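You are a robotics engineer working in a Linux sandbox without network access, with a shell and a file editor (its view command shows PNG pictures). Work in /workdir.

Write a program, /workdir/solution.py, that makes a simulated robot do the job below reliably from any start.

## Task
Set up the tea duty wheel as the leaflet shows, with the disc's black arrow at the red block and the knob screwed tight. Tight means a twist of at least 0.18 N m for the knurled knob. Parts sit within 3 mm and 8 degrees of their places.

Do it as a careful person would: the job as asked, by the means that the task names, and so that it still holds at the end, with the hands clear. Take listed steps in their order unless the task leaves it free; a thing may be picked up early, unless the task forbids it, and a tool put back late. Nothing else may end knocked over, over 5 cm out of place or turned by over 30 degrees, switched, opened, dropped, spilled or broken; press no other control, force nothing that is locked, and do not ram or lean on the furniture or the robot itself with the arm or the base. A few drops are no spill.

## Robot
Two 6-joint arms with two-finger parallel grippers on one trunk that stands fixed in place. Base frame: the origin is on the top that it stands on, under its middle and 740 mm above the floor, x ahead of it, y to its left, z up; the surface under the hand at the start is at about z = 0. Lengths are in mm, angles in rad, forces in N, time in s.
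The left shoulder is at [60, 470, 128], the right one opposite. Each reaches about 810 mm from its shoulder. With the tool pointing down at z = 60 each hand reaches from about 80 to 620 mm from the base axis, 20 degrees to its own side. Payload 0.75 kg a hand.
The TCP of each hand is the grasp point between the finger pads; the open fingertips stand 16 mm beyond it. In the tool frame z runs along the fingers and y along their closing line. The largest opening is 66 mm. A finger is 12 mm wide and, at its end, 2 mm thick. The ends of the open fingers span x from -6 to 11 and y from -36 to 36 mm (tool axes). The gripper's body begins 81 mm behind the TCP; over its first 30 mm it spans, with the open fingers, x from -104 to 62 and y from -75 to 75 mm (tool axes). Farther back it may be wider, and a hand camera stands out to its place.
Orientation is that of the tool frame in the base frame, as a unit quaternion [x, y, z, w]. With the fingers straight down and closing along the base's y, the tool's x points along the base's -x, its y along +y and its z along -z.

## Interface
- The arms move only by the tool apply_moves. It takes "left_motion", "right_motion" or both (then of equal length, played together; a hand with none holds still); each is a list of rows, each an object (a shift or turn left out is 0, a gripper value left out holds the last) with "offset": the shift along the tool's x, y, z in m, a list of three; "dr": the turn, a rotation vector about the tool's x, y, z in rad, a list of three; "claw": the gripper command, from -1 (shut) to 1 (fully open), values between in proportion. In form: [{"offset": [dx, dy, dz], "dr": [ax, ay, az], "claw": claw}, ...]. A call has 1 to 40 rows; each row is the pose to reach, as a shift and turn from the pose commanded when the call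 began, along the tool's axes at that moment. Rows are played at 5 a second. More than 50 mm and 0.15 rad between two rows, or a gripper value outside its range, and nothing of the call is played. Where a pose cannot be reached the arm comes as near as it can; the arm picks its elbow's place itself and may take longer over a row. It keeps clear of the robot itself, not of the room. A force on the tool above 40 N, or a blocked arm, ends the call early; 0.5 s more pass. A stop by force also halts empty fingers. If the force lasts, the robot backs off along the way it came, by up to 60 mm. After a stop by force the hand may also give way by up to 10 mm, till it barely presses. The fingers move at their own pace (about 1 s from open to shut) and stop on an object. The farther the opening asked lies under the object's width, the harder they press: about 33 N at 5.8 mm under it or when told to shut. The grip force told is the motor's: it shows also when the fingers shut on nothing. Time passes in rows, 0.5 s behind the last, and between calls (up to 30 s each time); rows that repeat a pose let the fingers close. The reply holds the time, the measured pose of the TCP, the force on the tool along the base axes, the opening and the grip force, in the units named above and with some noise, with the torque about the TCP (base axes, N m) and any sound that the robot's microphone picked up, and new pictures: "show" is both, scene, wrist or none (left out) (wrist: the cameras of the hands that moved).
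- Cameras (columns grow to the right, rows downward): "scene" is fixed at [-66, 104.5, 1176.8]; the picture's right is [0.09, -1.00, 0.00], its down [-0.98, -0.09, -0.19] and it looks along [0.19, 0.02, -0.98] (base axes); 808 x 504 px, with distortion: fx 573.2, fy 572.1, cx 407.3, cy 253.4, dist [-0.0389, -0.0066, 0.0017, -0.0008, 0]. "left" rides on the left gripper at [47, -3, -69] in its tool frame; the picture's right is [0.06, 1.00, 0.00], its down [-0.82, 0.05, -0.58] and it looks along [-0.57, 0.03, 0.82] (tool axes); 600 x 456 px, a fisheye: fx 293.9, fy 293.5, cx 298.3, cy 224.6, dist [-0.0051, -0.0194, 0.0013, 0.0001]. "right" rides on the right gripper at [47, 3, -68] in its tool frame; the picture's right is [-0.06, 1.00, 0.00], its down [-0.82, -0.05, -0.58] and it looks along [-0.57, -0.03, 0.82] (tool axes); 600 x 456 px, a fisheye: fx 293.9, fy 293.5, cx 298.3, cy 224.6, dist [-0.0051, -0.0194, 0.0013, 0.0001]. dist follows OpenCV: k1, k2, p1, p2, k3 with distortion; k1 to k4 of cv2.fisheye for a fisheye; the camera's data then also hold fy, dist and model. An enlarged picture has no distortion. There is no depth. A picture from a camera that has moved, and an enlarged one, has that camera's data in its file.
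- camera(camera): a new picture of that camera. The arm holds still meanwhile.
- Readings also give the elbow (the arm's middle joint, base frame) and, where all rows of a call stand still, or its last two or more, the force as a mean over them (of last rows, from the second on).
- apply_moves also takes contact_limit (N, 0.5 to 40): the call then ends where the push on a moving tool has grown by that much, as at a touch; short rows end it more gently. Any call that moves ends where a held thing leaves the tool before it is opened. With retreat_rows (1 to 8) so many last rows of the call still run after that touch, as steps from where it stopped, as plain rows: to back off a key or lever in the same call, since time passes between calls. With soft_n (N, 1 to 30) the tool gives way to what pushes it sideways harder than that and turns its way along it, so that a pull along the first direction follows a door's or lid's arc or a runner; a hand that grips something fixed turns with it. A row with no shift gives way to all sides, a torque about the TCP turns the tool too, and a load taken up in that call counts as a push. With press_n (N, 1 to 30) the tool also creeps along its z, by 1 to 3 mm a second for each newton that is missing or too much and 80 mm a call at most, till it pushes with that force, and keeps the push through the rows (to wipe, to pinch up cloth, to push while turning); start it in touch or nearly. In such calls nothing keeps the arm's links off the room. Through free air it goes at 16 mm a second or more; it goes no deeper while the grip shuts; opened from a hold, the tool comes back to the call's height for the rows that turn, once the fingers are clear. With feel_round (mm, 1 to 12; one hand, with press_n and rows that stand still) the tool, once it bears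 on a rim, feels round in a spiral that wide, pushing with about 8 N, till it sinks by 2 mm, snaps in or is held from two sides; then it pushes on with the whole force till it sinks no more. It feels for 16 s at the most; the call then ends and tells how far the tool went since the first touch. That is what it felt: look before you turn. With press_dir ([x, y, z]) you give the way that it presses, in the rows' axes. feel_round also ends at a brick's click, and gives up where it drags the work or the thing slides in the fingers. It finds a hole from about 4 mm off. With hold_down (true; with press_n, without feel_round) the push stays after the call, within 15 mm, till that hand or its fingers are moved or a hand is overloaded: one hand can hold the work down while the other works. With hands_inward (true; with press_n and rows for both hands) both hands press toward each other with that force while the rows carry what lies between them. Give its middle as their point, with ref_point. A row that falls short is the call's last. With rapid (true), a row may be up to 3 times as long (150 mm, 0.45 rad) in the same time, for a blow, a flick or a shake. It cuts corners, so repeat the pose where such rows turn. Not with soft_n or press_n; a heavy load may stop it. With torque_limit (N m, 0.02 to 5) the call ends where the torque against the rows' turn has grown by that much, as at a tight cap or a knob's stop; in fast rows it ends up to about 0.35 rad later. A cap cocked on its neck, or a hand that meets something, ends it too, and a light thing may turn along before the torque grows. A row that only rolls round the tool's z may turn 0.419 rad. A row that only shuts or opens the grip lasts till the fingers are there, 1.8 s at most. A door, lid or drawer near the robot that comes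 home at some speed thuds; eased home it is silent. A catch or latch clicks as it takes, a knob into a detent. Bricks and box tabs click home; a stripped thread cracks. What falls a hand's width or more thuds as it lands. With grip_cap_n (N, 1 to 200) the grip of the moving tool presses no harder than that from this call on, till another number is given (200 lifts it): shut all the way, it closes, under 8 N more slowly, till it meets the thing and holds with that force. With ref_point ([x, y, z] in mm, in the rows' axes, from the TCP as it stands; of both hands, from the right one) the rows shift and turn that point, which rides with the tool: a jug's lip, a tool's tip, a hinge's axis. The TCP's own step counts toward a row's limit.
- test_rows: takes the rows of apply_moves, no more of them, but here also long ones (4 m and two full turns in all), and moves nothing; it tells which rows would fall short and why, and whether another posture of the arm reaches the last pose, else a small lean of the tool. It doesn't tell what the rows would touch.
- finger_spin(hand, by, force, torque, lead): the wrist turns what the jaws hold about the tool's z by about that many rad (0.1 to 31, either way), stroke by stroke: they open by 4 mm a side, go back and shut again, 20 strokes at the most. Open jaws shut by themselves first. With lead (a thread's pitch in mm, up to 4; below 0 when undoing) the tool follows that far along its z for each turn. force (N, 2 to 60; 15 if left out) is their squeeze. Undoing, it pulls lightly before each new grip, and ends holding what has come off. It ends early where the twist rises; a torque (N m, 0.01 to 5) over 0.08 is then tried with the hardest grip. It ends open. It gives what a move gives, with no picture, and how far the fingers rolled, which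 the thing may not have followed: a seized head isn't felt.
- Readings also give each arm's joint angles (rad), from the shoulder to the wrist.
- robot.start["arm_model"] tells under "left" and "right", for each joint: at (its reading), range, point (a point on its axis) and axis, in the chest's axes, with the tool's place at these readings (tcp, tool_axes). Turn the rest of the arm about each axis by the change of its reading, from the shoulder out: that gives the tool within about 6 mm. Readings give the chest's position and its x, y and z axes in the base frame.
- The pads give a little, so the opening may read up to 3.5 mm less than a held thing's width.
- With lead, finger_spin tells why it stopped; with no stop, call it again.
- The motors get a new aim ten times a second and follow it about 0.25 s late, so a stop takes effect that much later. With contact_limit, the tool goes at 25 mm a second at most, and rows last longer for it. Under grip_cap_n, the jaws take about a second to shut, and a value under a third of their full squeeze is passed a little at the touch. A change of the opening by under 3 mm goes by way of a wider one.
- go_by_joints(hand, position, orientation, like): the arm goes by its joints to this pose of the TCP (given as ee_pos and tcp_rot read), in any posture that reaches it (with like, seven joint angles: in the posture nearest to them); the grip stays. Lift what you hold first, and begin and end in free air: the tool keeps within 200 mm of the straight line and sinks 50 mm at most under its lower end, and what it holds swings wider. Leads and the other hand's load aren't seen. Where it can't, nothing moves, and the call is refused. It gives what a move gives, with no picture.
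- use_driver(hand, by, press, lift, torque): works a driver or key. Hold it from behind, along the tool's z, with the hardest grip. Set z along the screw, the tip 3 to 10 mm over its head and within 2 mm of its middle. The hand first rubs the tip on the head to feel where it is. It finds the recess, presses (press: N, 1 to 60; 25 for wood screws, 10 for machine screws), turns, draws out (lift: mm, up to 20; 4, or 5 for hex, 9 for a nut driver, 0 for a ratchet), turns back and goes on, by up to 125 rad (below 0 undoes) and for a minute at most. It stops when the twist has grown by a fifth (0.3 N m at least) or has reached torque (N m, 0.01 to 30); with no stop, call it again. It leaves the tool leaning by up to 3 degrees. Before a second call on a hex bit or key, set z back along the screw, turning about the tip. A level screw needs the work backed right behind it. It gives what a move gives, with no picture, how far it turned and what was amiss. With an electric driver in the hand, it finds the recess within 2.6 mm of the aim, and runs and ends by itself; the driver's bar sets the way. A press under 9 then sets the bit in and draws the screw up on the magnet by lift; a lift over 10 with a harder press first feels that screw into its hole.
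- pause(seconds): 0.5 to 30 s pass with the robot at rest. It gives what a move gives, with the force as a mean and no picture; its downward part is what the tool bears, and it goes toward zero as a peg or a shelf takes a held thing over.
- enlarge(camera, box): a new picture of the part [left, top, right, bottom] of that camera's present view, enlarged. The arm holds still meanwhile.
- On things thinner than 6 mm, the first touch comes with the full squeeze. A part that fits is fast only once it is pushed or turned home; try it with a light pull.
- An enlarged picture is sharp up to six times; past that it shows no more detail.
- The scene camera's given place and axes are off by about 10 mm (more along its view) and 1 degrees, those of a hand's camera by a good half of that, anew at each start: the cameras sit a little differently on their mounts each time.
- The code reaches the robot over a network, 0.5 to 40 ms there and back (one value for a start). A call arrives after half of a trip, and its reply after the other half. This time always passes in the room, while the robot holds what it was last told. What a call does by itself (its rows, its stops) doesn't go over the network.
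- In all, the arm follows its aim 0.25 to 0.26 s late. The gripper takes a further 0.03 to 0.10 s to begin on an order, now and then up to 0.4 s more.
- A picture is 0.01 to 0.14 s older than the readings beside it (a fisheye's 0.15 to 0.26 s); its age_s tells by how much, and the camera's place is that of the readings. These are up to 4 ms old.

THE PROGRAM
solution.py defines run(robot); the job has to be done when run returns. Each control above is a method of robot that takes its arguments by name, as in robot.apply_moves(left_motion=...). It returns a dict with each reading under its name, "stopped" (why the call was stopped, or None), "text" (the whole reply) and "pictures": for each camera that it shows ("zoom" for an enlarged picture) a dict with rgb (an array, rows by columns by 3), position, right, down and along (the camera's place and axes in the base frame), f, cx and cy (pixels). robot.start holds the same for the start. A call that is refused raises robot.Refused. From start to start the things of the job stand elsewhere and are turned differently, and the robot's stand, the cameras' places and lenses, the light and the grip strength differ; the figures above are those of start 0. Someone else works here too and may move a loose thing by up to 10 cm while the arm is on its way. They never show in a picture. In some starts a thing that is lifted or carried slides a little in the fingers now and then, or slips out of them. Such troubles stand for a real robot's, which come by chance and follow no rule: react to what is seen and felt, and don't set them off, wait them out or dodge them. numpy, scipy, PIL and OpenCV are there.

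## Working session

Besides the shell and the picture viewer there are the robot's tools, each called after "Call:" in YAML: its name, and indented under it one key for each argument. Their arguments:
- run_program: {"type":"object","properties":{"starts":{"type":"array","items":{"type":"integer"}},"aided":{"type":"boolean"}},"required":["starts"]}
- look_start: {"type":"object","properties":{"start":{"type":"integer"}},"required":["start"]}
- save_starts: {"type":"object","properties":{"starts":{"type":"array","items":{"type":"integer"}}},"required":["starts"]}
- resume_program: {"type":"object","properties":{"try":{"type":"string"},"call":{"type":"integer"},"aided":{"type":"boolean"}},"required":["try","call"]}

Start 0 reads:
time: 0.0
left_ee_pos: [281.6, 310.1, 338.8]
left_tcp_rot: [-0.001, 1.0, 0.004, -0.004]
left_ft_force: [0.2, 0.6, -0.3]
left_wrist_torque: [-0.01, 0.04, 0.01]
left_gripper_width: 66.0
left_gripper_force: 0.1
left_joint angles: [0.627, -0.213, 0.0, 1.428, -0.002, 1.939, 0.627]
left_elbow: [56.0, 473.0, 434.2]
right_ee_pos: [288.9, -7.1, 221.4]
right_tcp_rot: [-0.002, 1.0, -0.008, -0.004]
right_ft_force: [0.4, 0.2, -0.5]
right_wrist_torque: [0.04, -0.02, 0.01]
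right_gripper_width: 66.0
right_gripper_force: 0.1
right_joint angles: [1.112, 0.689, 0.0, 0.543, 0.002, 1.927, 1.107]
right_elbow: [165.1, -258.1, 322.2]
chest position: [-0.3, -0.1, 128.1]
chest axes: [[1.0, 0.0, 0.0], [0.0, 1.0, 0.0], [0.0, 0.0, 1.0]]
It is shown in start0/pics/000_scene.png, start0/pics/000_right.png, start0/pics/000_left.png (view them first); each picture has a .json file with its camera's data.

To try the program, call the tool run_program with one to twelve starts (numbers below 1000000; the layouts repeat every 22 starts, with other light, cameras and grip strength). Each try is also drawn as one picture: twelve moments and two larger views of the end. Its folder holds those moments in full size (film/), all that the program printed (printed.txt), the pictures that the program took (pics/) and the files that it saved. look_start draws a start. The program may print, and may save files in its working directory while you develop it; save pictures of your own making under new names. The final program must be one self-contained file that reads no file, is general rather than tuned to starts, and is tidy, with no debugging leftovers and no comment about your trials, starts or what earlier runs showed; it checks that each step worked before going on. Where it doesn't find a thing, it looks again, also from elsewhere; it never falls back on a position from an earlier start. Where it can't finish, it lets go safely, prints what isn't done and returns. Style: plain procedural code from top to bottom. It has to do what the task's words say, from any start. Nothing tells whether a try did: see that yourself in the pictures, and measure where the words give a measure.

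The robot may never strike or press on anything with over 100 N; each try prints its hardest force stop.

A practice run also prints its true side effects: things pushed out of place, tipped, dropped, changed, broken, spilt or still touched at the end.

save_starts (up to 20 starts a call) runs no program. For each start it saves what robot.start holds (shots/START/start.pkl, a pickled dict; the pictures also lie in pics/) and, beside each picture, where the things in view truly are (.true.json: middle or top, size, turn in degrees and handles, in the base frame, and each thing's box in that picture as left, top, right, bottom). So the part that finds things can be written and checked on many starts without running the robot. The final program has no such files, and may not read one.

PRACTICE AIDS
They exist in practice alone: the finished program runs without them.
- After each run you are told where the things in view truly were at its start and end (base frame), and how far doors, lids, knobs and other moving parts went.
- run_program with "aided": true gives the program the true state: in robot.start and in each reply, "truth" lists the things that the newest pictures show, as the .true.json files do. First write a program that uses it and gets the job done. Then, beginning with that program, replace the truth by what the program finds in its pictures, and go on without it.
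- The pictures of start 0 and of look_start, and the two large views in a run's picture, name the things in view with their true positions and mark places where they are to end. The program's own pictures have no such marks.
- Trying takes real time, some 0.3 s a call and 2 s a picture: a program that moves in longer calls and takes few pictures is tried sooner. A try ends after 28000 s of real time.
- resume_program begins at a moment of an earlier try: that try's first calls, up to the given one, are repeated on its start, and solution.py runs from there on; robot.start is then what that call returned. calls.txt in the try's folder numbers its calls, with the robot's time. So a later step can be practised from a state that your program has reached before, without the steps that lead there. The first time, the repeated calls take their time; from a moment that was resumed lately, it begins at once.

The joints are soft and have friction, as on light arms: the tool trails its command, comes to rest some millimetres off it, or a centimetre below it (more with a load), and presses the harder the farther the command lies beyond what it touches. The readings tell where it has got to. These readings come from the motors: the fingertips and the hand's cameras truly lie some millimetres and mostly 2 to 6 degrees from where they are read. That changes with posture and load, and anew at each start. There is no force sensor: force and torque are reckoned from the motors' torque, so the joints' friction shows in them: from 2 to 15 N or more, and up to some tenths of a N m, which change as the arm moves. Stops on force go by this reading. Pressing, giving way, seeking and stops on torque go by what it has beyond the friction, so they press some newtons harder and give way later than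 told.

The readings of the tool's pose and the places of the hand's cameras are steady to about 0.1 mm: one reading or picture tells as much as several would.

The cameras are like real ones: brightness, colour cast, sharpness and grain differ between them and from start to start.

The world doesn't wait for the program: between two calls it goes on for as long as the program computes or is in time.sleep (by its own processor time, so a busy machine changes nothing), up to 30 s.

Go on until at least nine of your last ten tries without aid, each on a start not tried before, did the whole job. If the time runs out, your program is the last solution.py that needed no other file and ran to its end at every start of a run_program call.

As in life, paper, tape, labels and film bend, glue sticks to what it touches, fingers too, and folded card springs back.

```bash
cd /workdir; ls -laR . | head -50; cat start0/pics/*.json; nproc; free -g
```

```text
.:
total 16
drwxr-xr-x  4 agent agent 4096 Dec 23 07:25 .
drwxr-xr-x 22 root  root  4096 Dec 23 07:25 ..
drwxr-xr-x  2 agent agent 4096 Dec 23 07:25 pics
drwxr-xr-x  3 agent agent 4096 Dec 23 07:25 start0

./pics:
total 8
drwxr-xr-x 2 agent agent 4096 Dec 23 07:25 .
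drwxr-xr-x 4 agent agent 4096 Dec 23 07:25 ..

./start0:
total 12
drwxr-xr-x 3 agent agent 4096 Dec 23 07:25 .
drwxr-xr-x 4 agent agent 4096 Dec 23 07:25 ..
drwxr-xr-x 2 agent agent 4096 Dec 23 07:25 pics

./start0/pics:
total 1252
drwxr-xr-x 2 agent agent   4096 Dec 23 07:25 .
drwxr-xr-x 3 agent agent   4096 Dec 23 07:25 ..
-rw-r--r-- 1 agent agent    272 Jan  1  1970 000_left.json
-rw-r--r-- 1 agent agent 344141 Jan  1  1970 000_left.png
-rw-r--r-- 1 agent agent    271 Jan  1  1970 000_right.json
-rw-r--r-- 1 agent agent 329196 Jan  1  1970 000_right.png
-rw-r--r-- 1 agent agent    272 Jan  1  1970 000_scene.json
-rw-r--r-- 1 agent agent 578969 Jan  1  1970 000_scene.png
{"position": [234.7, 305.7, 408.6], "right": [-0.0605, 0.9981, 0.0077], "down": [0.8219, 0.0454, 0.5679], "along": [0.5665, 0.0407, -0.8231], "f": 293.9, "cx": 298.3, "cy": 224.6, "fy": 293.5, "dist": [-0.0051, -0.0194, 0.0013, 0.0001], "model": "fisheye", "age_s": 0.228}{"position": [242.1, -3.2, 289.4], "right": [0.056, 0.9983, -0.0169], "down": [0.8218, -0.0365, 0.5687], "along": [0.567, -0.0458, -0.8224], "f": 293.9, "cx": 298.3, "cy": 224.6, "fy": 293.5, "dist": [-0.0051, -0.0194, 0.0013, 0.0001], "model": "fisheye", "age_s": 0.228}{"position": [-66.0, 104.5, 1176.8], "right": [0.0902, -0.9959, 0.0], "down": [-0.977, -0.0885, -0.1938], "along": [0.193, 0.0175, -0.981], "f": 573.2, "cx": 407.3, "cy": 253.4, "fy": 572.1, "dist": [-0.0389, -0.0066, 0.0017, -0.0008, 0], "model": "radial", "age_s": 0.03}2
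               total        used        free      shared  buff/cache   available
Mem:               3           0           3           0           0           3
Swap:              0           0           0
```

View /workdir/start0/pics/000_scene.png

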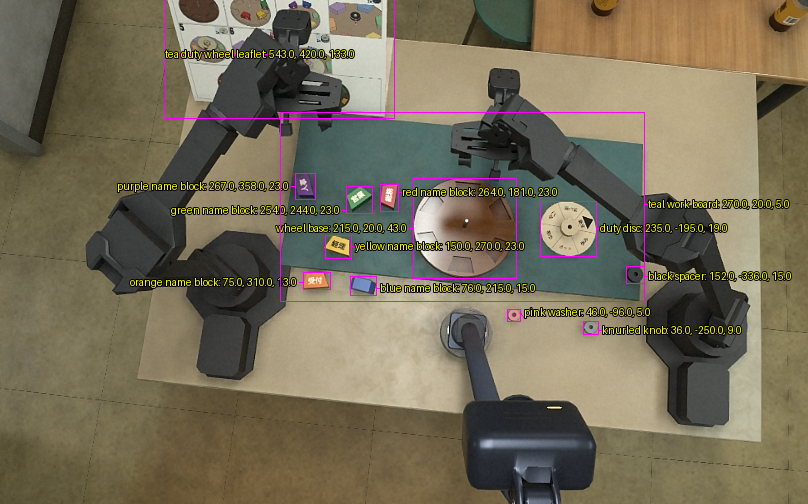

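View /workdir/start0/pics/000_right.png

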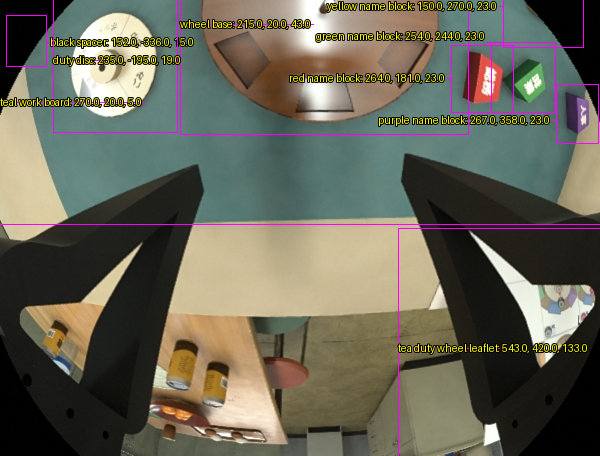

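View /workdir/start0/pics/000_left.png

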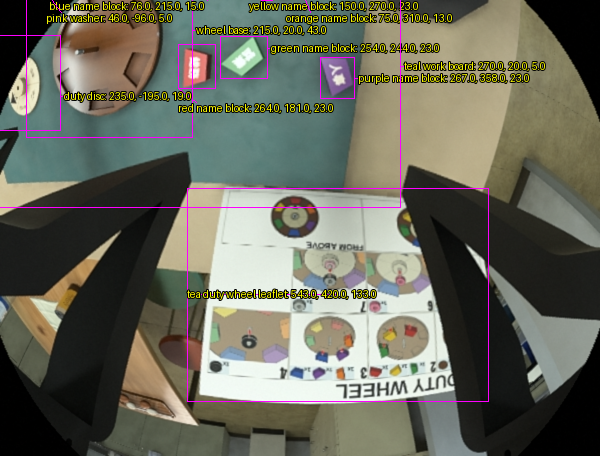

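Call:
save_starts:
  starts: [0,1,2,3,4,5,6,7,8,9,10,11,12,13,14,15,16,17,18,19]

```text
shots/0: start.pkl, pics/000_scene.true.json, pics/000_right.true.json, pics/000_left.true.json
shots/1: start.pkl, pics/000_scene.true.json, pics/000_right.true.json, pics/000_left.true.json
shots/2: start.pkl, pics/000_scene.true.json, pics/000_right.true.json, pics/000_left.true.json
shots/3: start.pkl, pics/000_scene.true.json, pics/000_right.true.json, pics/000_left.true.json
shots/4: start.pkl, pics/000_scene.true.json, pics/000_right.true.json, pics/000_left.true.json
shots/5: start.pkl, pics/000_scene.true.json, pics/000_right.true.json, pics/000_left.true.json
shots/6: start.pkl, pics/000_scene.true.json, pics/000_right.true.json, pics/000_left.true.json
shots/7: start.pkl, pics/000_scene.true.json, pics/000_right.true.json, pics/000_left.true.json
shots/8: start.pkl, pics/000_scene.true.json, pics/000_right.true.json, pics/000_left.true.json
shots/9: start.pkl, pics/000_scene.true.json, pics/000_right.true.json, pics/000_left.true.json
shots/10: start.pkl, pics/000_scene.true.json, pics/000_right.true.json, pics/000_left.true.json
shots/11: start.pkl, pics/000_scene.true.json, pics/000_right.true.json, pics/000_left.true.json
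shots/12: start.pkl, pics/000_scene.true.json, pics/000_right.true.json, pics/000_left.true.json
shots/13: start.pkl, pics/000_scene.true.json, pics/000_right.true.json, pics/000_left.true.json
shots/14: start.pkl, pics/000_scene.true.json, pics/000_right.true.json, pics/000_left.true.json
shots/15: start.pkl, pics/000_scene.true.json, pics/000_right.true.json, pics/000_left.true.json
shots/16: start.pkl, pics/000_scene.true.json, pics/000_right.true.json, pics/000_left.true.json
shots/17: start.pkl, pics/000_scene.true.json, pics/000_right.true.json, pics/000_left.true.json
shots/18: start.pkl, pics/000_scene.true.json, pics/000_right.true.json, pics/000_left.true.json
shots/19: start.pkl, pics/000_scene.true.json, pics/000_right.true.json, pics/000_left.true.json
```

```bash
cd /workdir; ls -R shots | head -30; cat shots/0/pics/*scene*.true.json; python3 -c "
import pickle
d=pickle.load(open('shots/0/start.pkl','rb'))
for k,v in d.items():
    if k!='pictures': print(k,v)
print(d['pictures']['scene'].keys())
"; python3 -c "import cv2,scipy,numpy;print(cv2.__version__,scipy.__version__,numpy.__version__)"; pip list 2>/dev/null
```

```text
shots:
0
1
10
11
12
13
14
15
16
17
18
19
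2
3
4
5
6
7
8
9

shots/0:
pics
start.pkl

shots/0/pics:
000_left.json
000_left.png
000_left.true.json
{"time_s": 0.0, "things": [{"name": "wheel base", "centre": [215.0, 20.0, 43.0], "size": [210.0, 210.0, 65.0], "yaw": -90.0, "tilt": 0, "foot_top_z": [10.0, 75.0], "box": [413, 178, 516, 278]}, {"name": "red name block", "centre": [264.0, 181.0, 23.0], "size": [52.0, 30.0, 25.0], "yaw": -3.0, "tilt": 0, "foot_top_z": [10.0, 35.0], "box": [380, 184, 398, 211]}, {"name": "yellow name block", "centre": [150.0, 270.0, 23.0], "size": [52.0, 30.0, 25.0], "yaw": -102.0, "tilt": 0, "foot_top_z": [10.0, 35.0], "box": [325, 235, 351, 258]}, {"name": "green name block", "centre": [254.0, 244.0, 23.0], "size": [52.0, 30.0, 25.0], "yaw": -48.0, "tilt": 0, "foot_top_z": [10.0, 35.0], "box": [346, 186, 372, 213]}, {"name": "blue name block", "centre": [76.0, 215.0, 15.0], "size": [52.0, 30.0, 25.0], "yaw": -99.0, "tilt": 90, "foot_top_z": [0.0, 30.0], "box": [350, 276, 376, 295]}, {"name": "purple name block", "centre": [267.0, 358.0, 23.0], "size": [52.0, 30.0, 25.0], "yaw": 21.0, "tilt": 0, "foot_top_z": [10.0, 35.0], "box": [295, 173, 315, 199]}, {"name": "orange name block", "centre": [75.0, 310.0, 13.0], "size": [52.0, 30.0, 25.0], "yaw": -80.0, "tilt": 0, "foot_top_z": [0.0, 25.0], "box": [303, 272, 330, 289]}, {"name": "black spacer", "centre": [152.0, -336.0, 15.0], "size": [32.0, 32.0, 10.0], "yaw": 64.0, "tilt": 0, "foot_top_z": [10.0, 20.0], "box": [626, 266, 644, 283]}, {"name": "duty disc", "centre": [235.0, -195.0, 19.0], "size": [116.0, 116.0, 18.0], "yaw": 25.0, "tilt": 0, "foot_top_z": [10.0, 28.0], "box": [540, 201, 596, 256]}, {"name": "pink washer", "centre": [46.0, -96.0, 5.0], "size": [24.0, 23.0, 9.0], "yaw": -94.0, "tilt": 0, "foot_top_z": [0.0, 9.0], "box": [507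, 309, 520, 321]}, {"name": "knurled knob", "centre": [36.0, -250.0, 9.0], "size": [26.0, 25.0, 17.0], "yaw": 178.0, "tilt": 0, "foot_top_z": [0.0, 17.0], "box": [583, 321, 598, 334]}, {"name": "teal work board", "centre": [270.0, 20.0, 5.0], "size": [740.0, 340.0, 10.0], "yaw": -90.0, "tilt": 0, "foot_top_z": [0.0, 10.0], "box": [280, 112, 644, 301]}, {"name": "tea duty wheel leaflet", "centre": [543.0, 420.0, 133.0], "size": [420.0, 193.0, 265.0], "yaw": -90.0, "tilt": 0, "foot_top_z": [0.0, 265.0], "box": [165, -7, 394, 118]}]}stopped None
text time: 0.0
left_ee_pos: [281.6, 310.1, 338.8]
left_tcp_rot: [-0.001, 1.0, 0.004, -0.004]
left_ft_force: [0.2, 0.6, -0.3]
left_wrist_torque: [-0.01, 0.04, 0.01]
left_gripper_width: 66.0
left_gripper_force: 0.1
left_joint angles: [0.627, -0.213, 0.0, 1.428, -0.002, 1.939, 0.627]
left_elbow: [56.0, 473.0, 434.2]
right_ee_pos: [288.9, -7.1, 221.4]
right_tcp_rot: [-0.002, 1.0, -0.008, -0.004]
right_ft_force: [0.4, 0.2, -0.5]
right_wrist_torque: [0.04, -0.02, 0.01]
right_gripper_width: 66.0
right_gripper_force: 0.1
right_joint angles: [1.112, 0.689, 0.0, 0.543, 0.002, 1.927, 1.107]
right_elbow: [165.1, -258.1, 322.2]
chest position: [-0.3, -0.1, 128.1]
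chest axes: [[1.0, 0.0, 0.0], [0.0, 1.0, 0.0], [0.0, 0.0, 1.0]]
time 0.0
left_ee_pos [281.6, 310.1, 338.8]
left_tcp_rot [-0.001, 1.0, 0.004, -0.004]
left_ft_force [0.2, 0.6, -0.3]
left_wrist_torque [-0.01, 0.04, 0.01]
left_gripper_width 66.0
left_gripper_force 0.1
left_joint angles [0.627, -0.213, 0.0, 1.428, -0.002, 1.939, 0.627]
left_elbow [56.0, 473.0, 434.2]
right_ee_pos [288.9, -7.1, 221.4]
right_tcp_rot [-0.002, 1.0, -0.008, -0.004]
right_ft_force [0.4, 0.2, -0.5]
right_wrist_torque [0.04, -0.02, 0.01]
right_gripper_width 66.0
right_gripper_force 0.1
right_joint angles [1.112, 0.689, 0.0, 0.543, 0.002, 1.927, 1.107]
right_elbow [165.1, -258.1, 322.2]
chest position [-0.3, -0.1, 128.1]
chest axes [[1.0, 0.0, 0.0], [0.0, 1.0, 0.0], [0.0, 0.0, 1.0]]
arm_model {'left': {'at': [0.62622, -0.21345, 0.0, 1.42768, -0.00105, 1.93958, 0.62588], 'range': [[-3.05433, 3.05433], [-1.81514, 1.22173], [0.0, 0.0], [0.03491, 3.10669], [-3.05433, 3.05433], [-1.8326, 2.19911], [-3.05433, 3.05433]], 'point': [[60.0, 470.0, -48.0], [60.0, 470.0, 0.0], [60.0, 470.0, 0.0], [55.7, 473.1, 305.8], [207.5, 363.3, 375.6], [283.5, 308.4, 410.5], [282.5, 309.2, 305.8]], 'axis': [[0.0, 0.0, -1.0], [0.586, 0.8103, 0.0], [0.0, 0.0, 0.0], [0.586, 0.8103, 0.0], [-0.7593, 0.5492, -0.349], [0.5857, 0.8105, 0.001], [0.0094, -0.0081, 0.9999]], 'slides': [False, False, False, False, False, False, False], 'tcp': [281.7, 310.0, 210.8], 'tool_axes': [[-1.0, -0.0009, 0.0086], [-0.0008, 1.0, 0.0081], [-0.0086, 0.0081, -0.9999]]}, 'right': {'at': [1.1109, 0.68975, 0.0, 0.54332, 0.00122, 1.92615, 1.10706], 'range': [[-3.05433, 3.05433], [-1.81514, 1.22173], [0.0, 0.0], [0.03491, 3.10669], [-3.05433, 3.05433], [-1.8326, 2.19911], [-3.05433, 3.05433]], 'point': [[60.0, -470.0, -48.0], [60.0, -470.0, 0.0], [60.0, -470.0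, 0.0], [165.1, -257.8, 193.6], [248.8, -88.7, 259.9], [290.7, -4.1, 293.0], [289.8, -5.7, 188.3]], 'axis': [[0.0, 0.0, 1.0], [-0.8961, 0.4438, 0.0], [0.0, 0.0, 0.0], [-0.8961, 0.4438, 0.0], [0.4187, 0.8455, 0.3314], [-0.8963, 0.4434, 0.0012], [-0.0089, -0.0153, -0.9998]], 'slides': [False, False, False, False, False, False, False], 'tcp': [289.0, -7.2, 93.3], 'tool_axes': [[-1.0, -0.0036, 0.0082], [-0.0037, 0.9999, -0.0153], [-0.0081, -0.0153, -0.9999]]}}
dict_keys(['position', 'right', 'down', 'along', 'f', 'cx', 'cy', 'fy', 'dist', 'model', 'age_s', 'rgb'])
4.12.0 1.16.1 2.3.5
```

```bash
cd /workdir; python3 -c "
import json
for s in range(20):
    d=json.load(open(f'shots/{s}/pics/000_scene.true.json'))
    print('==',s)
    for t in d['things']:
        print('  ',t['name'],t['centre'],t['size'],t['yaw'],t['tilt'],t['foot_top_z'],{k:v for k,v in t.items() if k not in ('name','centre','size','yaw','tilt','foot_top_z','box')} or '')
" | head -150
python3 -c "
from PIL import Image
for k in range(2):
    W=Image.new('RGB',(808*2,504*3))
    for i in range(6):
        W.paste(Image.open(f'shots/{k*6+i}/pics/000_scene.png'),((i%2)*808,(i//2)*504))
    W.save(f'/tmp/m{k}.png')
"
```

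```text
== 0
   wheel base [215.0, 20.0, 43.0] [210.0, 210.0, 65.0] -90.0 0 [10.0, 75.0] 
   red name block [264.0, 181.0, 23.0] [52.0, 30.0, 25.0] -3.0 0 [10.0, 35.0] 
   yellow name block [150.0, 270.0, 23.0] [52.0, 30.0, 25.0] -102.0 0 [10.0, 35.0] 
   green name block [254.0, 244.0, 23.0] [52.0, 30.0, 25.0] -48.0 0 [10.0, 35.0] 
   blue name block [76.0, 215.0, 15.0] [52.0, 30.0, 25.0] -99.0 90 [0.0, 30.0] 
   purple name block [267.0, 358.0, 23.0] [52.0, 30.0, 25.0] 21.0 0 [10.0, 35.0] 
   orange name block [75.0, 310.0, 13.0] [52.0, 30.0, 25.0] -80.0 0 [0.0, 25.0] 
   black spacer [152.0, -336.0, 15.0] [32.0, 32.0, 10.0] 64.0 0 [10.0, 20.0] 
   duty disc [235.0, -195.0, 19.0] [116.0, 116.0, 18.0] 25.0 0 [10.0, 28.0] 
   pink washer [46.0, -96.0, 5.0] [24.0, 23.0, 9.0] -94.0 0 [0.0, 9.0] 
   knurled knob [36.0, -250.0, 9.0] [26.0, 25.0, 17.0] 178.0 0 [0.0, 17.0] 
   teal work board [270.0, 20.0, 5.0] [740.0, 340.0, 10.0] -90.0 0 [0.0, 10.0] 
   tea duty wheel leaflet [543.0, 420.0, 133.0] [420.0, 193.0, 265.0] -90.0 0 [0.0, 265.0] 
== 1
   wheel base [190.0, 24.0, 43.0] [210.0, 210.0, 65.0] -178.0 0 [10.0, 75.0] 
   red name block [261.0, 233.0, 23.0] [52.0, 30.0, 25.0] 153.0 0 [10.0, 35.0] 
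   yellow name block [152.0, 282.0, 23.0] [52.0, 30.0, 25.0] 153.0 0 [10.0, 35.0] 
   green name block [318.0, 307.0, 23.0] [52.0, 30.0, 25.0] 58.0 0 [10.0, 35.0] 
   blue name block [170.0, 182.0, 23.0] [52.0, 30.0, 25.0] 17.0 0 [10.0, 35.0] 
   purple name block [302.0, 380.0, 23.0] [52.0, 30.0, 25.0] 142.0 0 [10.0, 35.0] 
   orange name block [217.0, 396.0, 21.0] [52.0, 30.0, 25.0] -155.0 25 [-1.0, 43.0] 
   black spacer [38.0, -143.0, 5.0] [32.0, 32.0, 10.0] -175.0 0 [0.0, 10.0] 
   duty disc [235.0, -195.0, 19.0] [116.0, 116.0, 18.0] 25.0 0 [10.0, 28.0] 
   pink washer [109.0, -248.0, 15.0] [24.0, 23.0, 9.0] 65.0 0 [10.0, 19.0] 
   knurled knob [215.0, -300.0, 19.0] [26.0, 25.0, 17.0] -80.0 0 [10.0, 27.0] 
   teal work board [270.0, 20.0, 5.0] [740.0, 340.0, 10.0] -90.0 0 [0.0, 10.0] 
   tea duty wheel leaflet [546.0, 410.0, 133.0] [420.0, 193.0, 265.0] -90.0 0 [0.0, 265.0] 
== 2
   wheel base [215.0, 20.0, 43.0] [210.0, 210.0, 65.0] -90.0 0 [10.0, 75.0] 
   red name block [230.0, 185.0, 23.0] [52.0, 30.0, 25.0] -82.0 0 [10.0, 35.0] 
   yellow name block [180.0, 255.0, 23.0] [52.0, 30.0, 25.0] 89.0 0 [10.0, 35.0] 
   green name block [303.0, 209.0, 23.0] [52.0, 30.0, 25.0] 38.0 0 [10.0, 35.0] 
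   blue name block [132.0, 170.0, 23.0] [52.0, 30.0, 25.0] 75.0 0 [10.0, 35.0] 
   purple name block [320.0, 386.0, 23.0] [52.0, 30.0, 25.0] 29.0 0 [10.0, 35.0] 
   orange name block [156.0, 335.0, 23.0] [52.0, 30.0, 25.0] -80.0 0 [10.0, 35.0] 
   black spacer [10.0, -169.0, 5.0] [32.0, 32.0, 10.0] -142.0 0 [0.0, 10.0] 
   duty disc [250.0, -210.0, 19.0] [116.0, 116.0, 18.0] 131.0 0 [10.0, 28.0] 
   pink washer [64.0, -89.0, 5.0] [24.0, 23.0, 9.0] 170.0 0 [0.0, 9.0] 
   knurled knob [142.0, -323.0, 19.0] [26.0, 25.0, 17.0] 93.0 0 [10.0, 27.0] 
   teal work board [270.0, 20.0, 5.0] [740.0, 340.0, 10.0] -90.0 0 [0.0, 10.0] 
   tea duty wheel leaflet [543.0, 420.0, 133.0] [420.0, 193.0, 265.0] -90.0 0 [0.0, 265.0] 
== 3
   wheel base [202.0, 27.0, 43.0] [210.0, 210.0, 65.0] 97.0 0 [10.0, 75.0] 
   red name block [230.0, 185.0, 23.0] [52.0, 30.0, 25.0] -82.0 0 [10.0, 35.0] 
   yellow name block [174.0, 275.0, 23.0] [52.0, 30.0, 25.0] -136.0 0 [10.0, 35.0] 
   green name block [284.0, 212.0, 23.0] [52.0, 30.0, 25.0] 76.0 0 [10.0, 35.0] 
   blue name block [150.0, 185.0, 23.0] [52.0, 30.0, 25.0] -95.0 0 [10.0, 35.0] 
   purple name block [313.0, 301.0, 23.0] [52.0, 30.0, 25.0] -131.0 0 [10.0, 35.0] 
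   orange name block [177.0, 385.0, 23.0] [52.0, 30.0, 25.0] 113.0 0 [10.0, 35.0] 
   black spacer [-15.0, -148.0, 5.0] [32.0, 32.0, 10.0] 154.0 0 [0.0, 10.0] 
   duty disc [254.0, -184.0, 19.0] [116.0, 116.0, 18.0] 66.0 0 [10.0, 28.0] 
   pink washer [18.0, -75.0, 5.0] [24.0, 23.0, 9.0] -124.0 0 [0.0, 9.0] 
   knurled knob [185.0, -309.0, 19.0] [26.0, 25.0, 17.0] -103.0 0 [10.0, 27.0] 
   teal work board [270.0, 20.0, 5.0] [740.0, 340.0, 10.0] -90.0 0 [0.0, 10.0] 
   tea duty wheel leaflet [543.0, 420.0, 133.0] [420.0, 193.0, 265.0] -90.0 0 [0.0, 265.0] 
== 4
   wheel base [223.0, 19.0, 43.0] [210.0, 210.0, 65.0] 100.0 0 [10.0, 75.0] 
   red name block [330.0, 185.0, 23.0] [52.0, 30.0, 25.0] -82.0 0 [10.0, 35.0] 
   yellow name block [230.0, 290.0, 23.0] [52.0, 30.0, 25.0] -65.0 0 [10.0, 35.0] 
   green name block [377.0, 281.0, 23.0] [52.0, 30.0, 25.0] 159.0 0 [10.0, 35.0] 
   blue name block [158.0, 220.0, 13.0] [52.0, 30.0, 25.0] -68.0 0 [0.0, 25.0] 
   purple name block [367.0, 370.0, 23.0] [52.0, 30.0, 25.0] -20.0 0 [10.0, 35.0] 
   orange name block [202.0, 350.0, 23.0] [52.0, 30.0, 25.0] -7.0 0 [10.0, 35.0] 
   black spacer [251.0, -334.0, 15.0] [32.0, 32.0, 10.0] -85.0 0 [10.0, 20.0] 
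   duty disc [346.0, -217.0, 19.0] [116.0, 116.0, 18.0] 67.0 0 [10.0, 28.0] 
   pink washer [201.0, -300.0, 15.0] [24.0, 23.0, 9.0] 111.0 0 [10.0, 19.0] 
   knurled knob [240.0, -280.0, 19.0] [26.0, 25.0, 17.0] -90.0 0 [10.0, 27.0] 
   teal work board [370.0, 20.0, 5.0] [740.0, 340.0, 10.0] -90.0 0 [0.0, 10.0] 
== 5
   wheel base [215.0, 20.0, 43.0] [210.0, 210.0, 65.0] -90.0 0 [10.0, 75.0] 
   red name block [175.0, 281.0, 23.0] [52.0, 30.0, 25.0] 9.0 0 [10.0, 35.0] 
   yellow name block [71.0, 318.0, 13.0] [52.0, 30.0, 25.0] -146.0 0 [0.0, 25.0] 
   green name block [245.0, 324.0, 23.0] [52.0, 30.0, 25.0] 174.0 0 [10.0, 35.0] 
   blue name block [80.0, 244.0, 17.0] [52.0, 30.0, 25.0] 164.0 16 [-3.0, 37.0] 
   purple name block [272.0, 408.0, 13.0] [52.0, 30.0, 25.0] -4.0 0 [0.0, 25.0] 
   orange name block [150.0, 353.0, 23.0] [52.0, 30.0, 25.0] -80.0 0 [10.0, 35.0] 
   black spacer [1.0, -124.0, 5.0] [32.0, 32.0, 10.0] 66.0 0 [0.0, 10.0] 
   duty disc [165.0, -169.0, 19.0] [116.0, 116.0, 18.0] -176.0 0 [10.0, 28.0] 
   pink washer [266.0, -301.0, 15.0] [24.0, 23.0, 9.0] -87.0 0 [10.0, 19.0] 
   knurled knob [68.0, -233.0, 9.0] [26.0, 25.0, 17.0] -110.0 0 [0.0, 17.0] 
   tea duty wheel leaflet [543.0, 420.0, 133.0] [420.0, 193.0, 265.0] -90.0 0 [0.0, 265.0] 
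== 6
   wheel base [215.0, 20.0, 43.0] [210.0, 210.0, 65.0] -90.0 0 [10.0, 75.0] 
   red name block [230.0, 185.0, 23.0] [52.0, 30.0, 25.0] -82.0 0 [10.0, 35.0] 
   yellow name block [171.0, 249.0, 23.0] [52.0, 30.0, 25.0] 178.0 0 [10.0, 35.0] 
   green name block [324.0, 249.0, 23.0] [52.0, 30.0, 25.0] 127.0 0 [10.0, 35.0] 
   blue name block [108.0, 177.0, 23.0] [52.0, 30.0, 25.0] 115.0 0 [10.0, 35.0] 
   purple name block [311.0, 368.0, 23.0] [52.0, 30.0, 25.0] 78.0 0 [10.0, 35.0] 
   orange name block [123.0, 346.0, 23.0] [52.0, 30.0, 25.0] 114.0 0 [10.0, 35.0] 
   black spacer [104.0, -339.0, 15.0] [32.0, 32.0, 10.0] 172.0 0 [10.0, 20.0] 
   duty disc [252.0, -264.0, 19.0] [116.0, 116.0, 18.0] -95.0 0 [10.0, 28.0] 
   pink washer [38.0, -176.0, 5.0] [24.0, 23.0, 9.0] -37.0 0 [0.0, 9.0] 
   knurled knob [88.0, -289.0, 11.0] [26.0, 25.0, 17.0] -32.0 46 [-6.0, 29.0] 
   tea duty wheel leaflet [543.0, 420.0, 133.0] [420.0, 193.0, 265.0] -90.0 0 [0.0, 265.0] 
   teal work board [270.0, 20.0, 5.0] [740.0, 340.0, 10.0] -90.0 0 [0.0, 10.0] 
== 7
   wheel base [202.0, -17.0, 43.0] [210.0, 210.0, 65.0] 2.0 0 [10.0, 75.0] 
   red name block [244.0, 168.0, 23.0] [52.0, 30.0, 25.0] -138.0 0 [10.0, 35.0] 
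   yellow name block [212.0, 267.0, 23.0] [52.0, 30.0, 25.0] -128.0 0 [10.0, 35.0] 
   green name block [319.0, 274.0, 23.0] [52.0, 30.0, 25.0] 110.0 0 [10.0, 35.0] 
   blue name block [172.0, 203.0, 23.0] [52.0, 30.0, 25.0] -176.0 0 [10.0, 35.0] 
   purple name block [309.0, 366.0, 23.0] [52.0, 30.0, 25.0] 1.0 0 [10.0, 35.0] 
   orange name block [180.0, 403.0, 19.0] [52.0, 30.0, 25.0] -128.0 16 [-1.0, 40.0] 
   black spacer [33.0, -168.0, 5.0] [32.0, 32.0, 10.0] 109.0 0 [0.0, 10.0] 
   duty disc [255.0, -227.0, 19.0] [116.0, 116.0, 18.0] -74.0 0 [10.0, 28.0] 
   pink washer [117.0, -170.0, 15.0] [24.0, 23.0, 9.0] 16.0 0 [10.0, 19.0] 
   knurled knob [127.0, -301.0, 19.0] [26.0, 25.0, 17.0] -42.0 0 [10.0, 27.0] 
   tea duty wheel leaflet [543.0, 420.0, 133.0] [420.0, 193.0, 265.0] -90.0 0 [0.0, 265.0] 
   teal work board [270.0, 20.0, 5.0] [740.0, 340.0, 10.0] -90.0 0 [0.0, 10.0] 
== 8
   wheel base [215.0, 20.0, 43.0] [210.0, 210.0, 65.0] -90.0 0 [10.0, 75.0] 
   red name block [213.0, 209.0, 23.0] [52.0, 30.0, 25.0] 175.0 0 [10.0, 35.0] 
   yellow name block [150.0, 270.0, 23.0] [52.0, 30.0, 25.0] -102.0 0 [10.0, 35.0] 
   green name block [230.0, 270.0, 23.0] [52.0, 30.0, 25.0] -75.0 0 [10.0, 35.0] 
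   blue name block [85.0, 196.0, 19.0] [52.0, 30.0, 25.0] -48.0 15 [-1.0, 38.0] 
   purple name block [170.0, 359.0, 23.0] [52.0, 30.0, 25.0] -35.0 0 [10.0, 35.0] 
   orange name block [58.0, 287.0, 13.0] [52.0, 30.0, 25.0] 24.0 0 [0.0, 25.0] 
   black spacer [21.0, -310.0, 5.0] [32.0, 32.0, 10.0] 80.0 0 [0.0, 10.0] 
   duty disc [235.0, -195.0, 19.0] [116.0, 116.0, 18.0] 25.0 0 [10.0, 28.0] 
   pink washer [-30.0, -78.0, 5.0] [24.0, 23.0, 9.0] -162.0 0 [0.0, 9.0] 
   knurled knob [124.0, -347.0, 19.0] [26.0, 25.0, 17.0] -104.0 0 [10.0, 27.0] 
   teal work board [270.0, 20.0, 5.0] [740.0, 340.0, 10.0] -90.0 0 [0.0, 10.0] 
   tea duty wheel leaflet [543.0, 420.0, 133.0] [420.0, 193.0, 265.0] -90.0 0 [0.0, 265.0] 
== 9
   wheel base [190.0, -18.0, 43.0] [210.0, 210.0, 65.0] -90.0 0 [10.0, 75.0] 
   red name block [176.0, 132.0, 23.0] [52.0, 30.0, 25.0] 79.0 0 [10.0, 35.0] 
   yellow name block [137.0, 209.0, 23.0] [52.0, 30.0, 25.0] 169.0 0 [10.0, 35.0] 
   green name block [275.0, 194.0, 23.0] [52.0, 30.0, 25.0] -32.0 0 [10.0, 35.0] 
   blue name block [125.0, 147.0, 23.0] [52.0, 30.0, 25.0] -95.0 0 [10.0, 35.0] 
   purple name block [240.0, 317.0, 23.0] [52.0, 30.0, 25.0] -61.0 0 [10.0, 35.0] 
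   orange name block [106.0, 345.0, 23.0] [52.0, 30.0, 25.0] 148.0 0 [10.0, 35.0] 
   black spacer [-33.0, 166.0, 5.0] [32.0, 32.0, 10.0] -12.0 0 [0.0, 10.0] 
   duty disc [243.0, -292.0, 19.0] [116.0, 116.0, 18.0] 90.0 0 [10.0, 28.0] 
   pink washer [100.0, -313.0, 15.0] [24.0, 23.0, 9.0] -66.0 0 [10.0, 19.0] 
   knurled knob [116.0, -358.0, 19.0] [26.0, 25.0, 17.0] 159.0 0 [10.0, 27.0] 
   teal work board [245.0, -18.0, 5.0] [740.0, 340.0, 10.0] -90.0 0 [0.0, 10.0] 
   tea duty wheel leaflet [543.0, 420.0, 133.0] [420.0, 193.0, 265.0] -90.0 0 [0.0, 265.0] 
== 10
   wheel base [215.0, 20.0, 43.0] [210.0, 210.0, 65.0] -90.0 0 [10.0, 75.0] 
   red name block [194.0, 193.0, 23.0] [52.0, 30.0, 25.0] -111.0 0 [10.0, 35.0] 
   yellow name block [61.0, 208.0, 13.0] [52.0, 30.0, 25.0] -164.0 0 [0.0, 25.0] 
   green name block [230.0, 270.0, 23.0] [52.0, 30.0, 25.0] -75.0 0 [10.0, 35.0] 
   blue name block [51.0, 125.0, 13.0] [52.0, 30.0, 25.0] -158.0 0 [0.0, 25.0] 
   purple name block [166.0, 339.0, 23.0] [52.0, 30.0, 25.0] -156.0 0 [10.0, 35.0] 
   orange name block [49.0, 291.0, 13.0] [52.0, 30.0, 25.0] -159.0 0 [0.0, 25.0] 
   black spacer [-65.0, -117.0, 5.0] [32.0, 32.0, 10.0] -179.0 0 [0.0, 10.0] 
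   duty disc [249.0, -213.0, 19.0] [116.0, 116.0, 18.0] -107.0 0 [10.0, 28.0] 
   pink washer [149.0, -221.0, 15.0] [24.0, 23.0, 9.0] -29.0 0 [10.0, 19.0] 
   knurled knob [117.0, -337.0, 19.0] [26.0, 25.0, 17.0] 0.0 0 [10.0, 27.0] Exception ignored on flushing sys.stdout:
BrokenPipeError: [Errno 32] Broken pipe
```

View /tmp/m0.png

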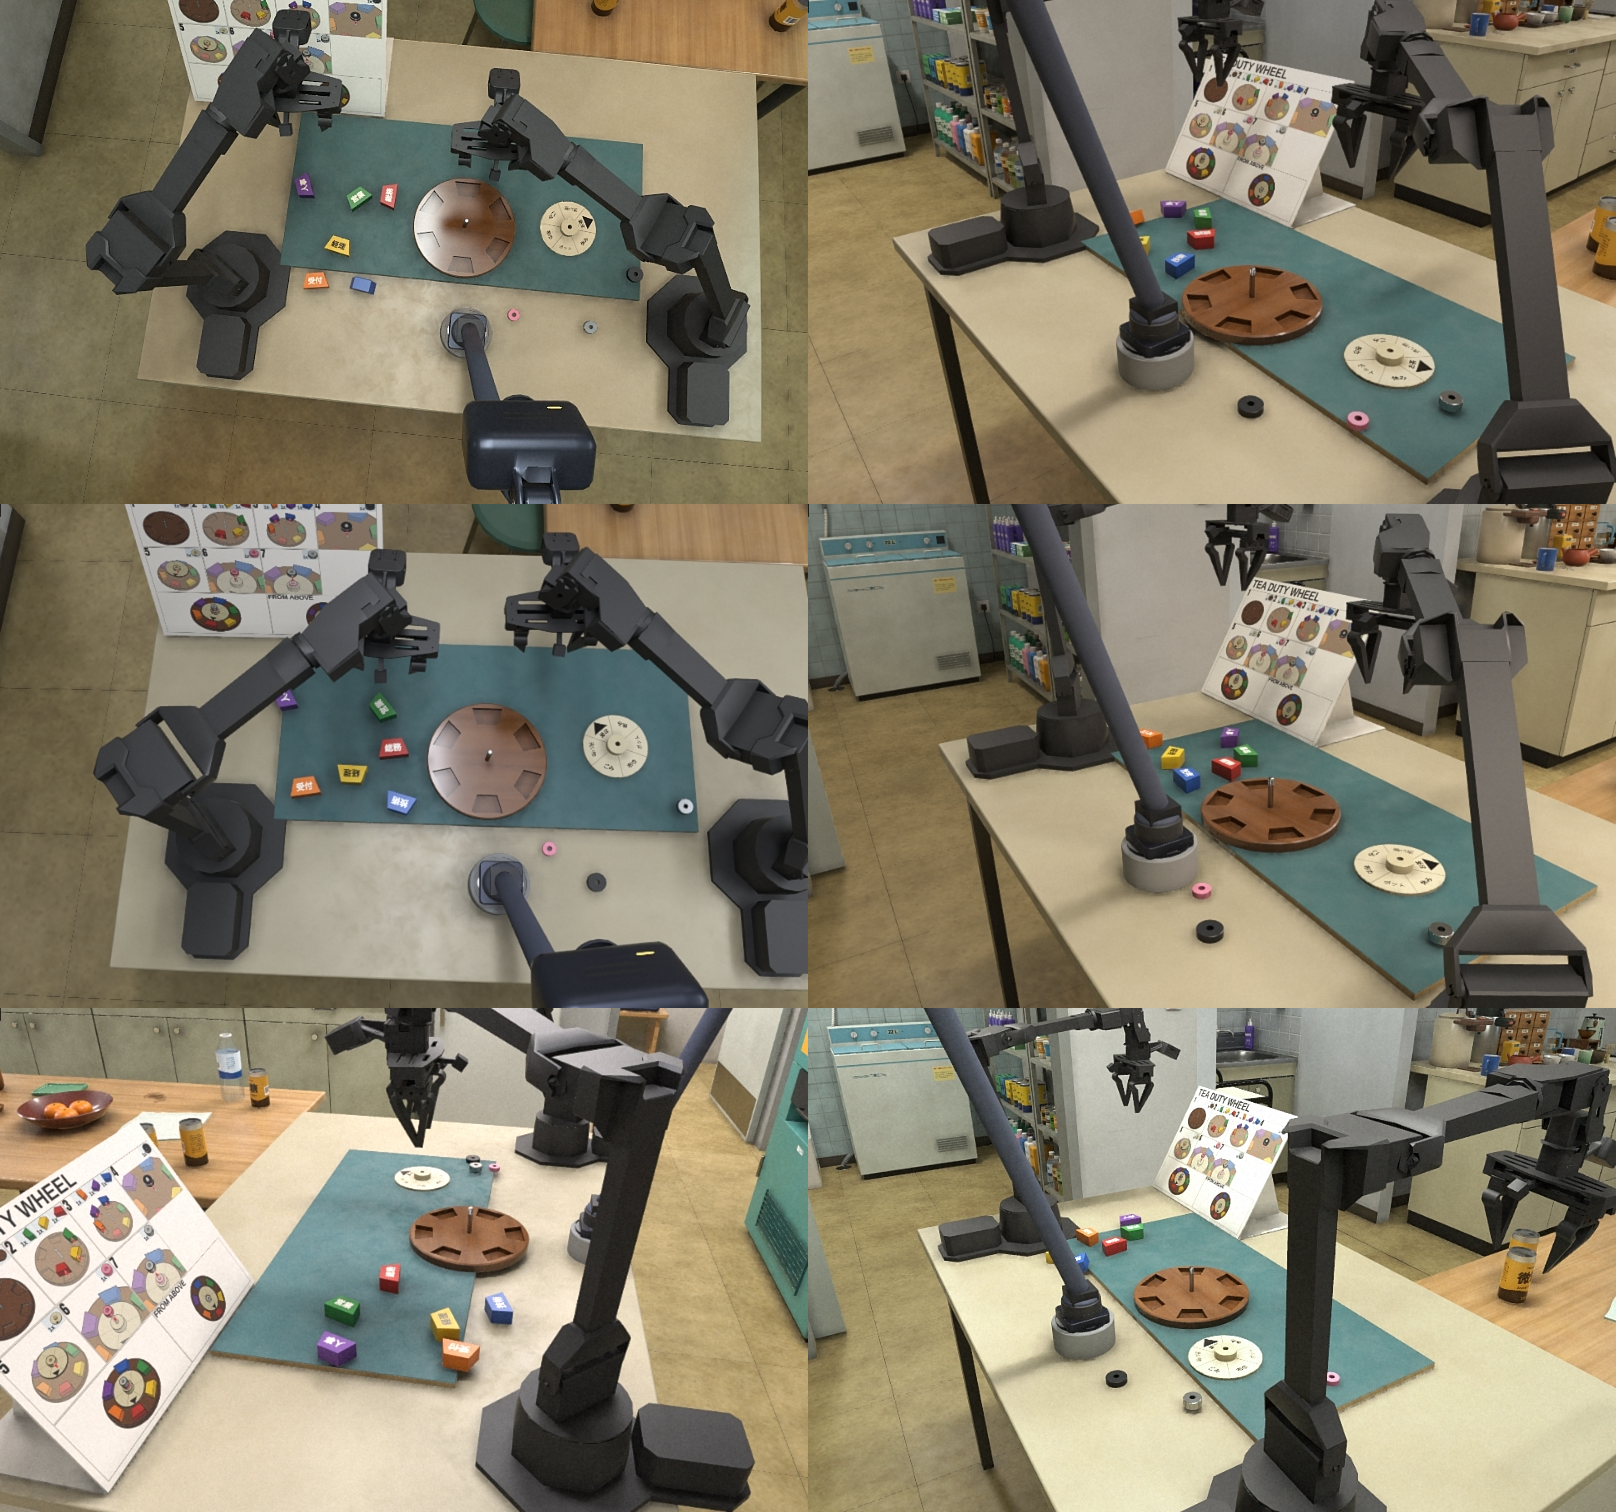

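```bash
cd /workdir; python3 -c "
import json,pickle
for s in range(20):
    d=json.load(open(f'shots/{s}/pics/000_scene.true.json'))
    p=pickle.load(open(f'shots/{s}/start.pkl','rb'))
    c=p['pictures']['scene']
    print('==',s,c['position'],c['along'],c['f'],c['rgb'].shape, p['left_ee_pos'],p['right_ee_pos'],p['arm_model']['left']['point'][1],p['chest position'])
    if s>9: print('   ',' | '.join(f\"{t['name'].split()[0]} {[int(x) for x in t['centre']]} {int(t['yaw'])} t{t['tilt']}\" for t in d['things']))
"
python3 -c "
from PIL import Image
W=Image.new('RGB',(606*3,378*5))
for i in range(14):
    W.paste(Image.open(f'shots/{6+i}/pics/000_scene.png').resize((606,378)),((i%3)*606,(i//3)*378))
W.save(f'/tmp/m1.png')
"
```

```text
== 0 [ -66.   104.5 1176.8] [ 0.193   0.0175 -0.981 ] 573.2 (504, 808, 3) [281.6, 310.1, 338.8] [288.9, -7.1, 221.4] [60.0, 470.0, 0.0] [-0.3, -0.1, 128.1]
== 1 [-382.8 -594.   531.2] [ 0.5627  0.6933 -0.4501] 652.9 (504, 808, 3) [369.3, 347.3, 282.6] [349.0, -52.1, 222.6] [60.0, 470.0, 0.0] [-0.2, -0.0, 127.9]
== 2 [ -82.1  127.3 1133.2] [ 0.2536  0.0077 -0.9673] 652.9 (504, 808, 3) [295.3, 194.6, 258.0] [349.4, -50.3, 220.4] [60.0, 470.0, 0.0] [0.1, -0.0, 128.1]
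== 3 [-326.3 -650.9  484. ] [ 0.474   0.782  -0.4048] 652.9 (504, 808, 3) [338.6, 325.6, 316.8] [350.5, -42.0, 221.7] [60.0, 470.0, 0.0] [0.0, 0.0, 127.8]
== 4 [ 156.2 1021.5  591.1] [ 0.1612 -0.8371 -0.5228] 652.9 (504, 808, 3) [281.5, 214.6, 288.4] [349.4, -50.9, 221.9] [60.0, 470.0, 0.0] [0.1, 0.0, 128.1]
== 5 [-288.9 -840.1  573.8] [ 0.4904  0.7585 -0.4293] 618.1 (504, 808, 3) [337.2, 495.9, 269.1] [396.5, -470.8, 263.8] [60.0, 470.0, 0.0] [0.0, -0.0, 128.0]
== 6 [-341.5   74.1 1488. ] [ 0.3465 -0.01   -0.938 ] 652.9 (504, 808, 3) [353.8, 222.3, 222.8] [395.5, -469.4, 217.3] [60.0, 470.0, 0.0] [-0.0, 0.0, 127.9]
== 7 [ -406.5 -1102.4   672.5] [ 0.4835  0.7809 -0.3956] 652.9 (504, 808, 3) [377.7, 333.7, 277.1] [396.4, -469.4, 270.9] [60.0, 470.0, 0.0] [0.1, -0.1, 127.9]
== 8 [-538.8 -964.4  723.3] [ 0.4363  0.7664 -0.4715] 652.9 (504, 808, 3) [339.1, 244.0, 223.5] [350.5, -42.4, 221.2] [60.0, 470.0, 0.0] [0.0, -0.2, 128.1]
== 9 [-371.5  669.5 1326.8] [ 0.4335 -0.3736 -0.8201] 652.9 (504, 808, 3) [321.7, 143.4, 222.3] [395.4, -469.3, 214.2] [60.0, 470.0, 0.0] [-0.0, -0.0, 127.9]
== 10 [-544.4 -566.7  547.1] [ 0.6322  0.6426 -0.4328] 652.9 (504, 808, 3) [312.6, 164.9, 287.1] [281.0, -66.9, 255.0] [60.0, 470.0, 0.0] [0.1, -0.0, 128.0]
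    wheel [215, 20, 43] -90 t0 | red [194, 193, 23] -111 t0 | yellow [61, 208, 13] -164 t0 | green [230, 270, 23] -75 t0 | blue [51, 125, 13] -158 t0 | purple [166, 339, 23] -156 t0 | orange [49, 291, 13] -159 t0 | black [-65, -117, 5] -179 t0 | duty [249, -213, 19] -107 t0 | pink [149, -221, 15] -29 t0 | knurled [117, -337, 19] 0 t0 | teal [270, 20, 5] -90 t0 | tea [543, 420, 133] -90 t0
== 11 [-501.4 -968.6  643.6] [ 0.4454  0.795  -0.4117] 652.9 (504, 808, 3) [333.7, 251.2, 223.5] [285.4, -44.2, 268.0] [60.0, 470.0, 0.0] [0.0, 0.0, 128.0]
    wheel [215, 20, 43] -90 t0 | red [230, 185, 23] -82 t0 | yellow [138, 291, 23] 85 t0 | green [287, 208, 23] 101 t0 | blue [66, 162, 13] -19 t0 | purple [209, 398, 20] -152 t21 | orange [80, 310, 17] -102 t22 | black [95, -133, 13] -160 t33 | duty [274, -194, 19] 16 t0 | pink [-31, -208, 5] -89 t0 | knurled [187, -308, 19] -62 t0 | teal [270, 20, 5] -90 t0 | tea [543, 420, 133] -90 t0
== 12 [-696.6 -933.5  739.5] [ 0.6315  0.6405 -0.437 ] 652.9 (504, 808, 3) [398.0, 327.7, 264.3] [396.2, -470.6, 258.4] [60.0, 470.0, 0.0] [0.1, 0.1, 128.1]
    wheel [215, 20, 43] -90 t0 | red [235, 204, 23] -65 t0 | yellow [169, 313, 23] 99 t0 | green [262, 279, 23] 161 t0 | blue [47, 190, 13] -23 t0 | purple [248, 377, 23] 90 t0 | orange [81, 346, 17] 105 t18 | black [59, -251, 5] 65 t0 | duty [274, -202, 19] 42 t0 | pink [65, -143, 5] 42 t0 | knurled [139, -345, 19] -171 t0 | tea [543, 420, 133] -90 t0 | teal [270, 20, 5] -90 t0
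== 13 [-301.7  229.9 1504.5] [ 0.3383 -0.0717 -0.9383] 652.9 (504, 808, 3) [282.6, 213.6, 285.9] [396.9, -471.2, 283.2] [60.0, 470.0, 0.0] [-0.0, 0.1, 127.9]
    wheel [203, 35, 43] -90 t0 | red [241, 184, 23] 75 t0 | yellow [169, 284, 23] 103 t0 | green [321, 320, 23] 0 t0 | blue [121, 194, 23] 126 t0 | purple [191, 399, 23] -88 t0 | orange [90, 351, 23] 33 t0 | black [102, -287, 15] 62 t0 | duty [254, -168, 19] -127 t0 | pink [141, -375, 5] -79 t0 | knurled [196, -306, 19] -84 t0 | teal [258, 35, 5] -90 t0 | tea [543, 420, 133] -90 t0
== 14 [ 105.6 1030.2  585.4] [ 0.1141 -0.8609 -0.4957] 611.7 (504, 808, 3) [372.8, 267.3, 223.2] [347.7, -60.9, 221.5] [60.0, 470.0, 0.0] [0.0, -0.0, 128.1]
    wheel [215, 20, 43] -90 t0 | red [259, 155, 23] -176 t0 | yellow [83, 204, 17] 104 t19 | green [254, 258, 23] 163 t0 | blue [150, 185, 23] -95 t0 | purple [202, 381, 23] 39 t0 | orange [161, 310, 23] 98 t0 | black [-47, -191, 5] -26 t0 | duty [259, -265, 19] -102 t0 | pink [222, -142, 15] 132 t0 | knurled [90, -311, 12] -156 t51 | teal [270, 20, 5] -90 t0 | tea [543, 420, 133] -90 t0
== 15 [-406.7 -682.3  531.4] [ 0.4775  0.7525 -0.4535] 638.6 (504, 808, 3) [351.6, 224.9, 223.0] [343.8, -77.8, 221.7] [60.0, 470.0, 0.0] [-0.1, -0.0, 127.8]
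    wheel [215, 20, 43] -90 t0 | red [230, 185, 23] -82 t0 | yellow [129, 244, 23] -138 t0 | green [269, 293, 23] 127 t0 | blue [52, 212, 13] -149 t0 | purple [166, 313, 23] 8 t0 | orange [67, 316, 13] -79 t0 | black [19, -163, 5] -154 t0 | duty [226, -243, 19] 77 t0 | pink [161, -344, 15] -168 t0 | knurled [65, -322, 9] 53 t0 | teal [270, 20, 5] -90 t0 | tea [543, 420, 133] -90 t0
== 16 [-519.  -605.   513.2] [ 0.6224  0.667  -0.4095] 652.9 (504, 808, 3) [349.6, 227.8, 222.9] [286.6, -33.8, 271.2] [60.0, 470.0, 0.0] [-0.1, -0.2, 128.0]
    wheel [215, 20, 43] -90 t0 | red [230, 185, 23] -82 t0 | yellow [53, 273, 13] -2 t0 | green [230, 270, 23] -75 t0 | blue [121, 174, 23] 1 t0 | purple [234, 402, 18] -18 t23 | orange [145, 315, 23] -27 t0 | black [67, -293, 5] 89 t0 | duty [241, -224, 19] 102 t0 | pink [101, -211, 15] 23 t0 | knurled [211, -333, 19] 51 t0 | teal [270, 20, 5] -90 t0 | tea [543, 420, 133] -90 t0
== 17 [-495.3 -912.8  726.5] [ 0.4567  0.7518 -0.4757] 652.9 (504, 808, 3) [315.4, 275.5, 300.4] [351.9, -31.5, 220.5] [60.0, 470.0, 0.0] [-0.0, -0.1, 128.0]
    wheel [215, 20, 43] -90 t0 | red [231, 172, 23] 28 t0 | yellow [139, 241, 23] 176 t0 | green [230, 270, 23] -75 t0 | blue [44, 216, 13] 136 t0 | purple [334, 295, 23] 134 t0 | orange [188, 366, 23] -117 t0 | black [241, -319, 15] -173 t0 | duty [235, -195, 19] 25 t0 | pink [128, -159, 15] -13 t0 | knurled [36, -251, 9] 112 t0 | teal [270, 20, 5] -90 t0 | tea [543, 420, 133] -90 t0
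== 18 [-323.7 -821.   465.4] [ 0.5684  0.7456 -0.3478] 624.6 (504, 808, 3) [316.9, 272.7, 301.5] [396.8, -469.0, 295.5] [60.0, 470.0, 0.0] [-0.3, -0.1, 127.9]
    wheel [215, 20, 43] -90 t0 | red [261, 233, 23] 170 t0 | yellow [162, 281, 23] 168 t0 | green [306, 280, 23] -179 t0 | blue [163, 169, 23] 169 t0 | purple [303, 387, 23] -88 t0 | orange [150, 353, 23] -80 t0 | black [134, -339, 15] 120 t0 | duty [235, -195, 19] 25 t0 | pink [47, -121, 5] -36 t0 | knurled [36, -266, 9] -29 t0 | tea [543, 420, 133] -90 t0 | teal [270, 20, 5] -90 t0
== 19 [-127.1  225.7 1193.6] [ 0.3238 -0.0449 -0.9451] 480.3 (504, 808, 3) [321.5, 267.4, 264.8] [395.9, -470.4, 259.2] [60.0, 470.0, 0.0] [-0.0, -0.1, 128.0]
    wheel [215, 20, 43] -90 t0 | red [274, 228, 23] 10 t0 | yellow [76, 246, 13] -10 t0 | green [169, 267, 23] 168 t0 | blue [86, 174, 18] 75 t35 | purple [144, 362, 23] -4 t0 | orange [78, 321, 13] 106 t0 | black [4, -162, 5] -47 t0 | duty [235, -195, 19] 25 t0 | pink [235, -322, 15] 6 t0 | knurled [146, -328, 19] 157 t0 | tea [543, 420, 133] -90 t0 | teal [270, 20, 5] -90 t0
```

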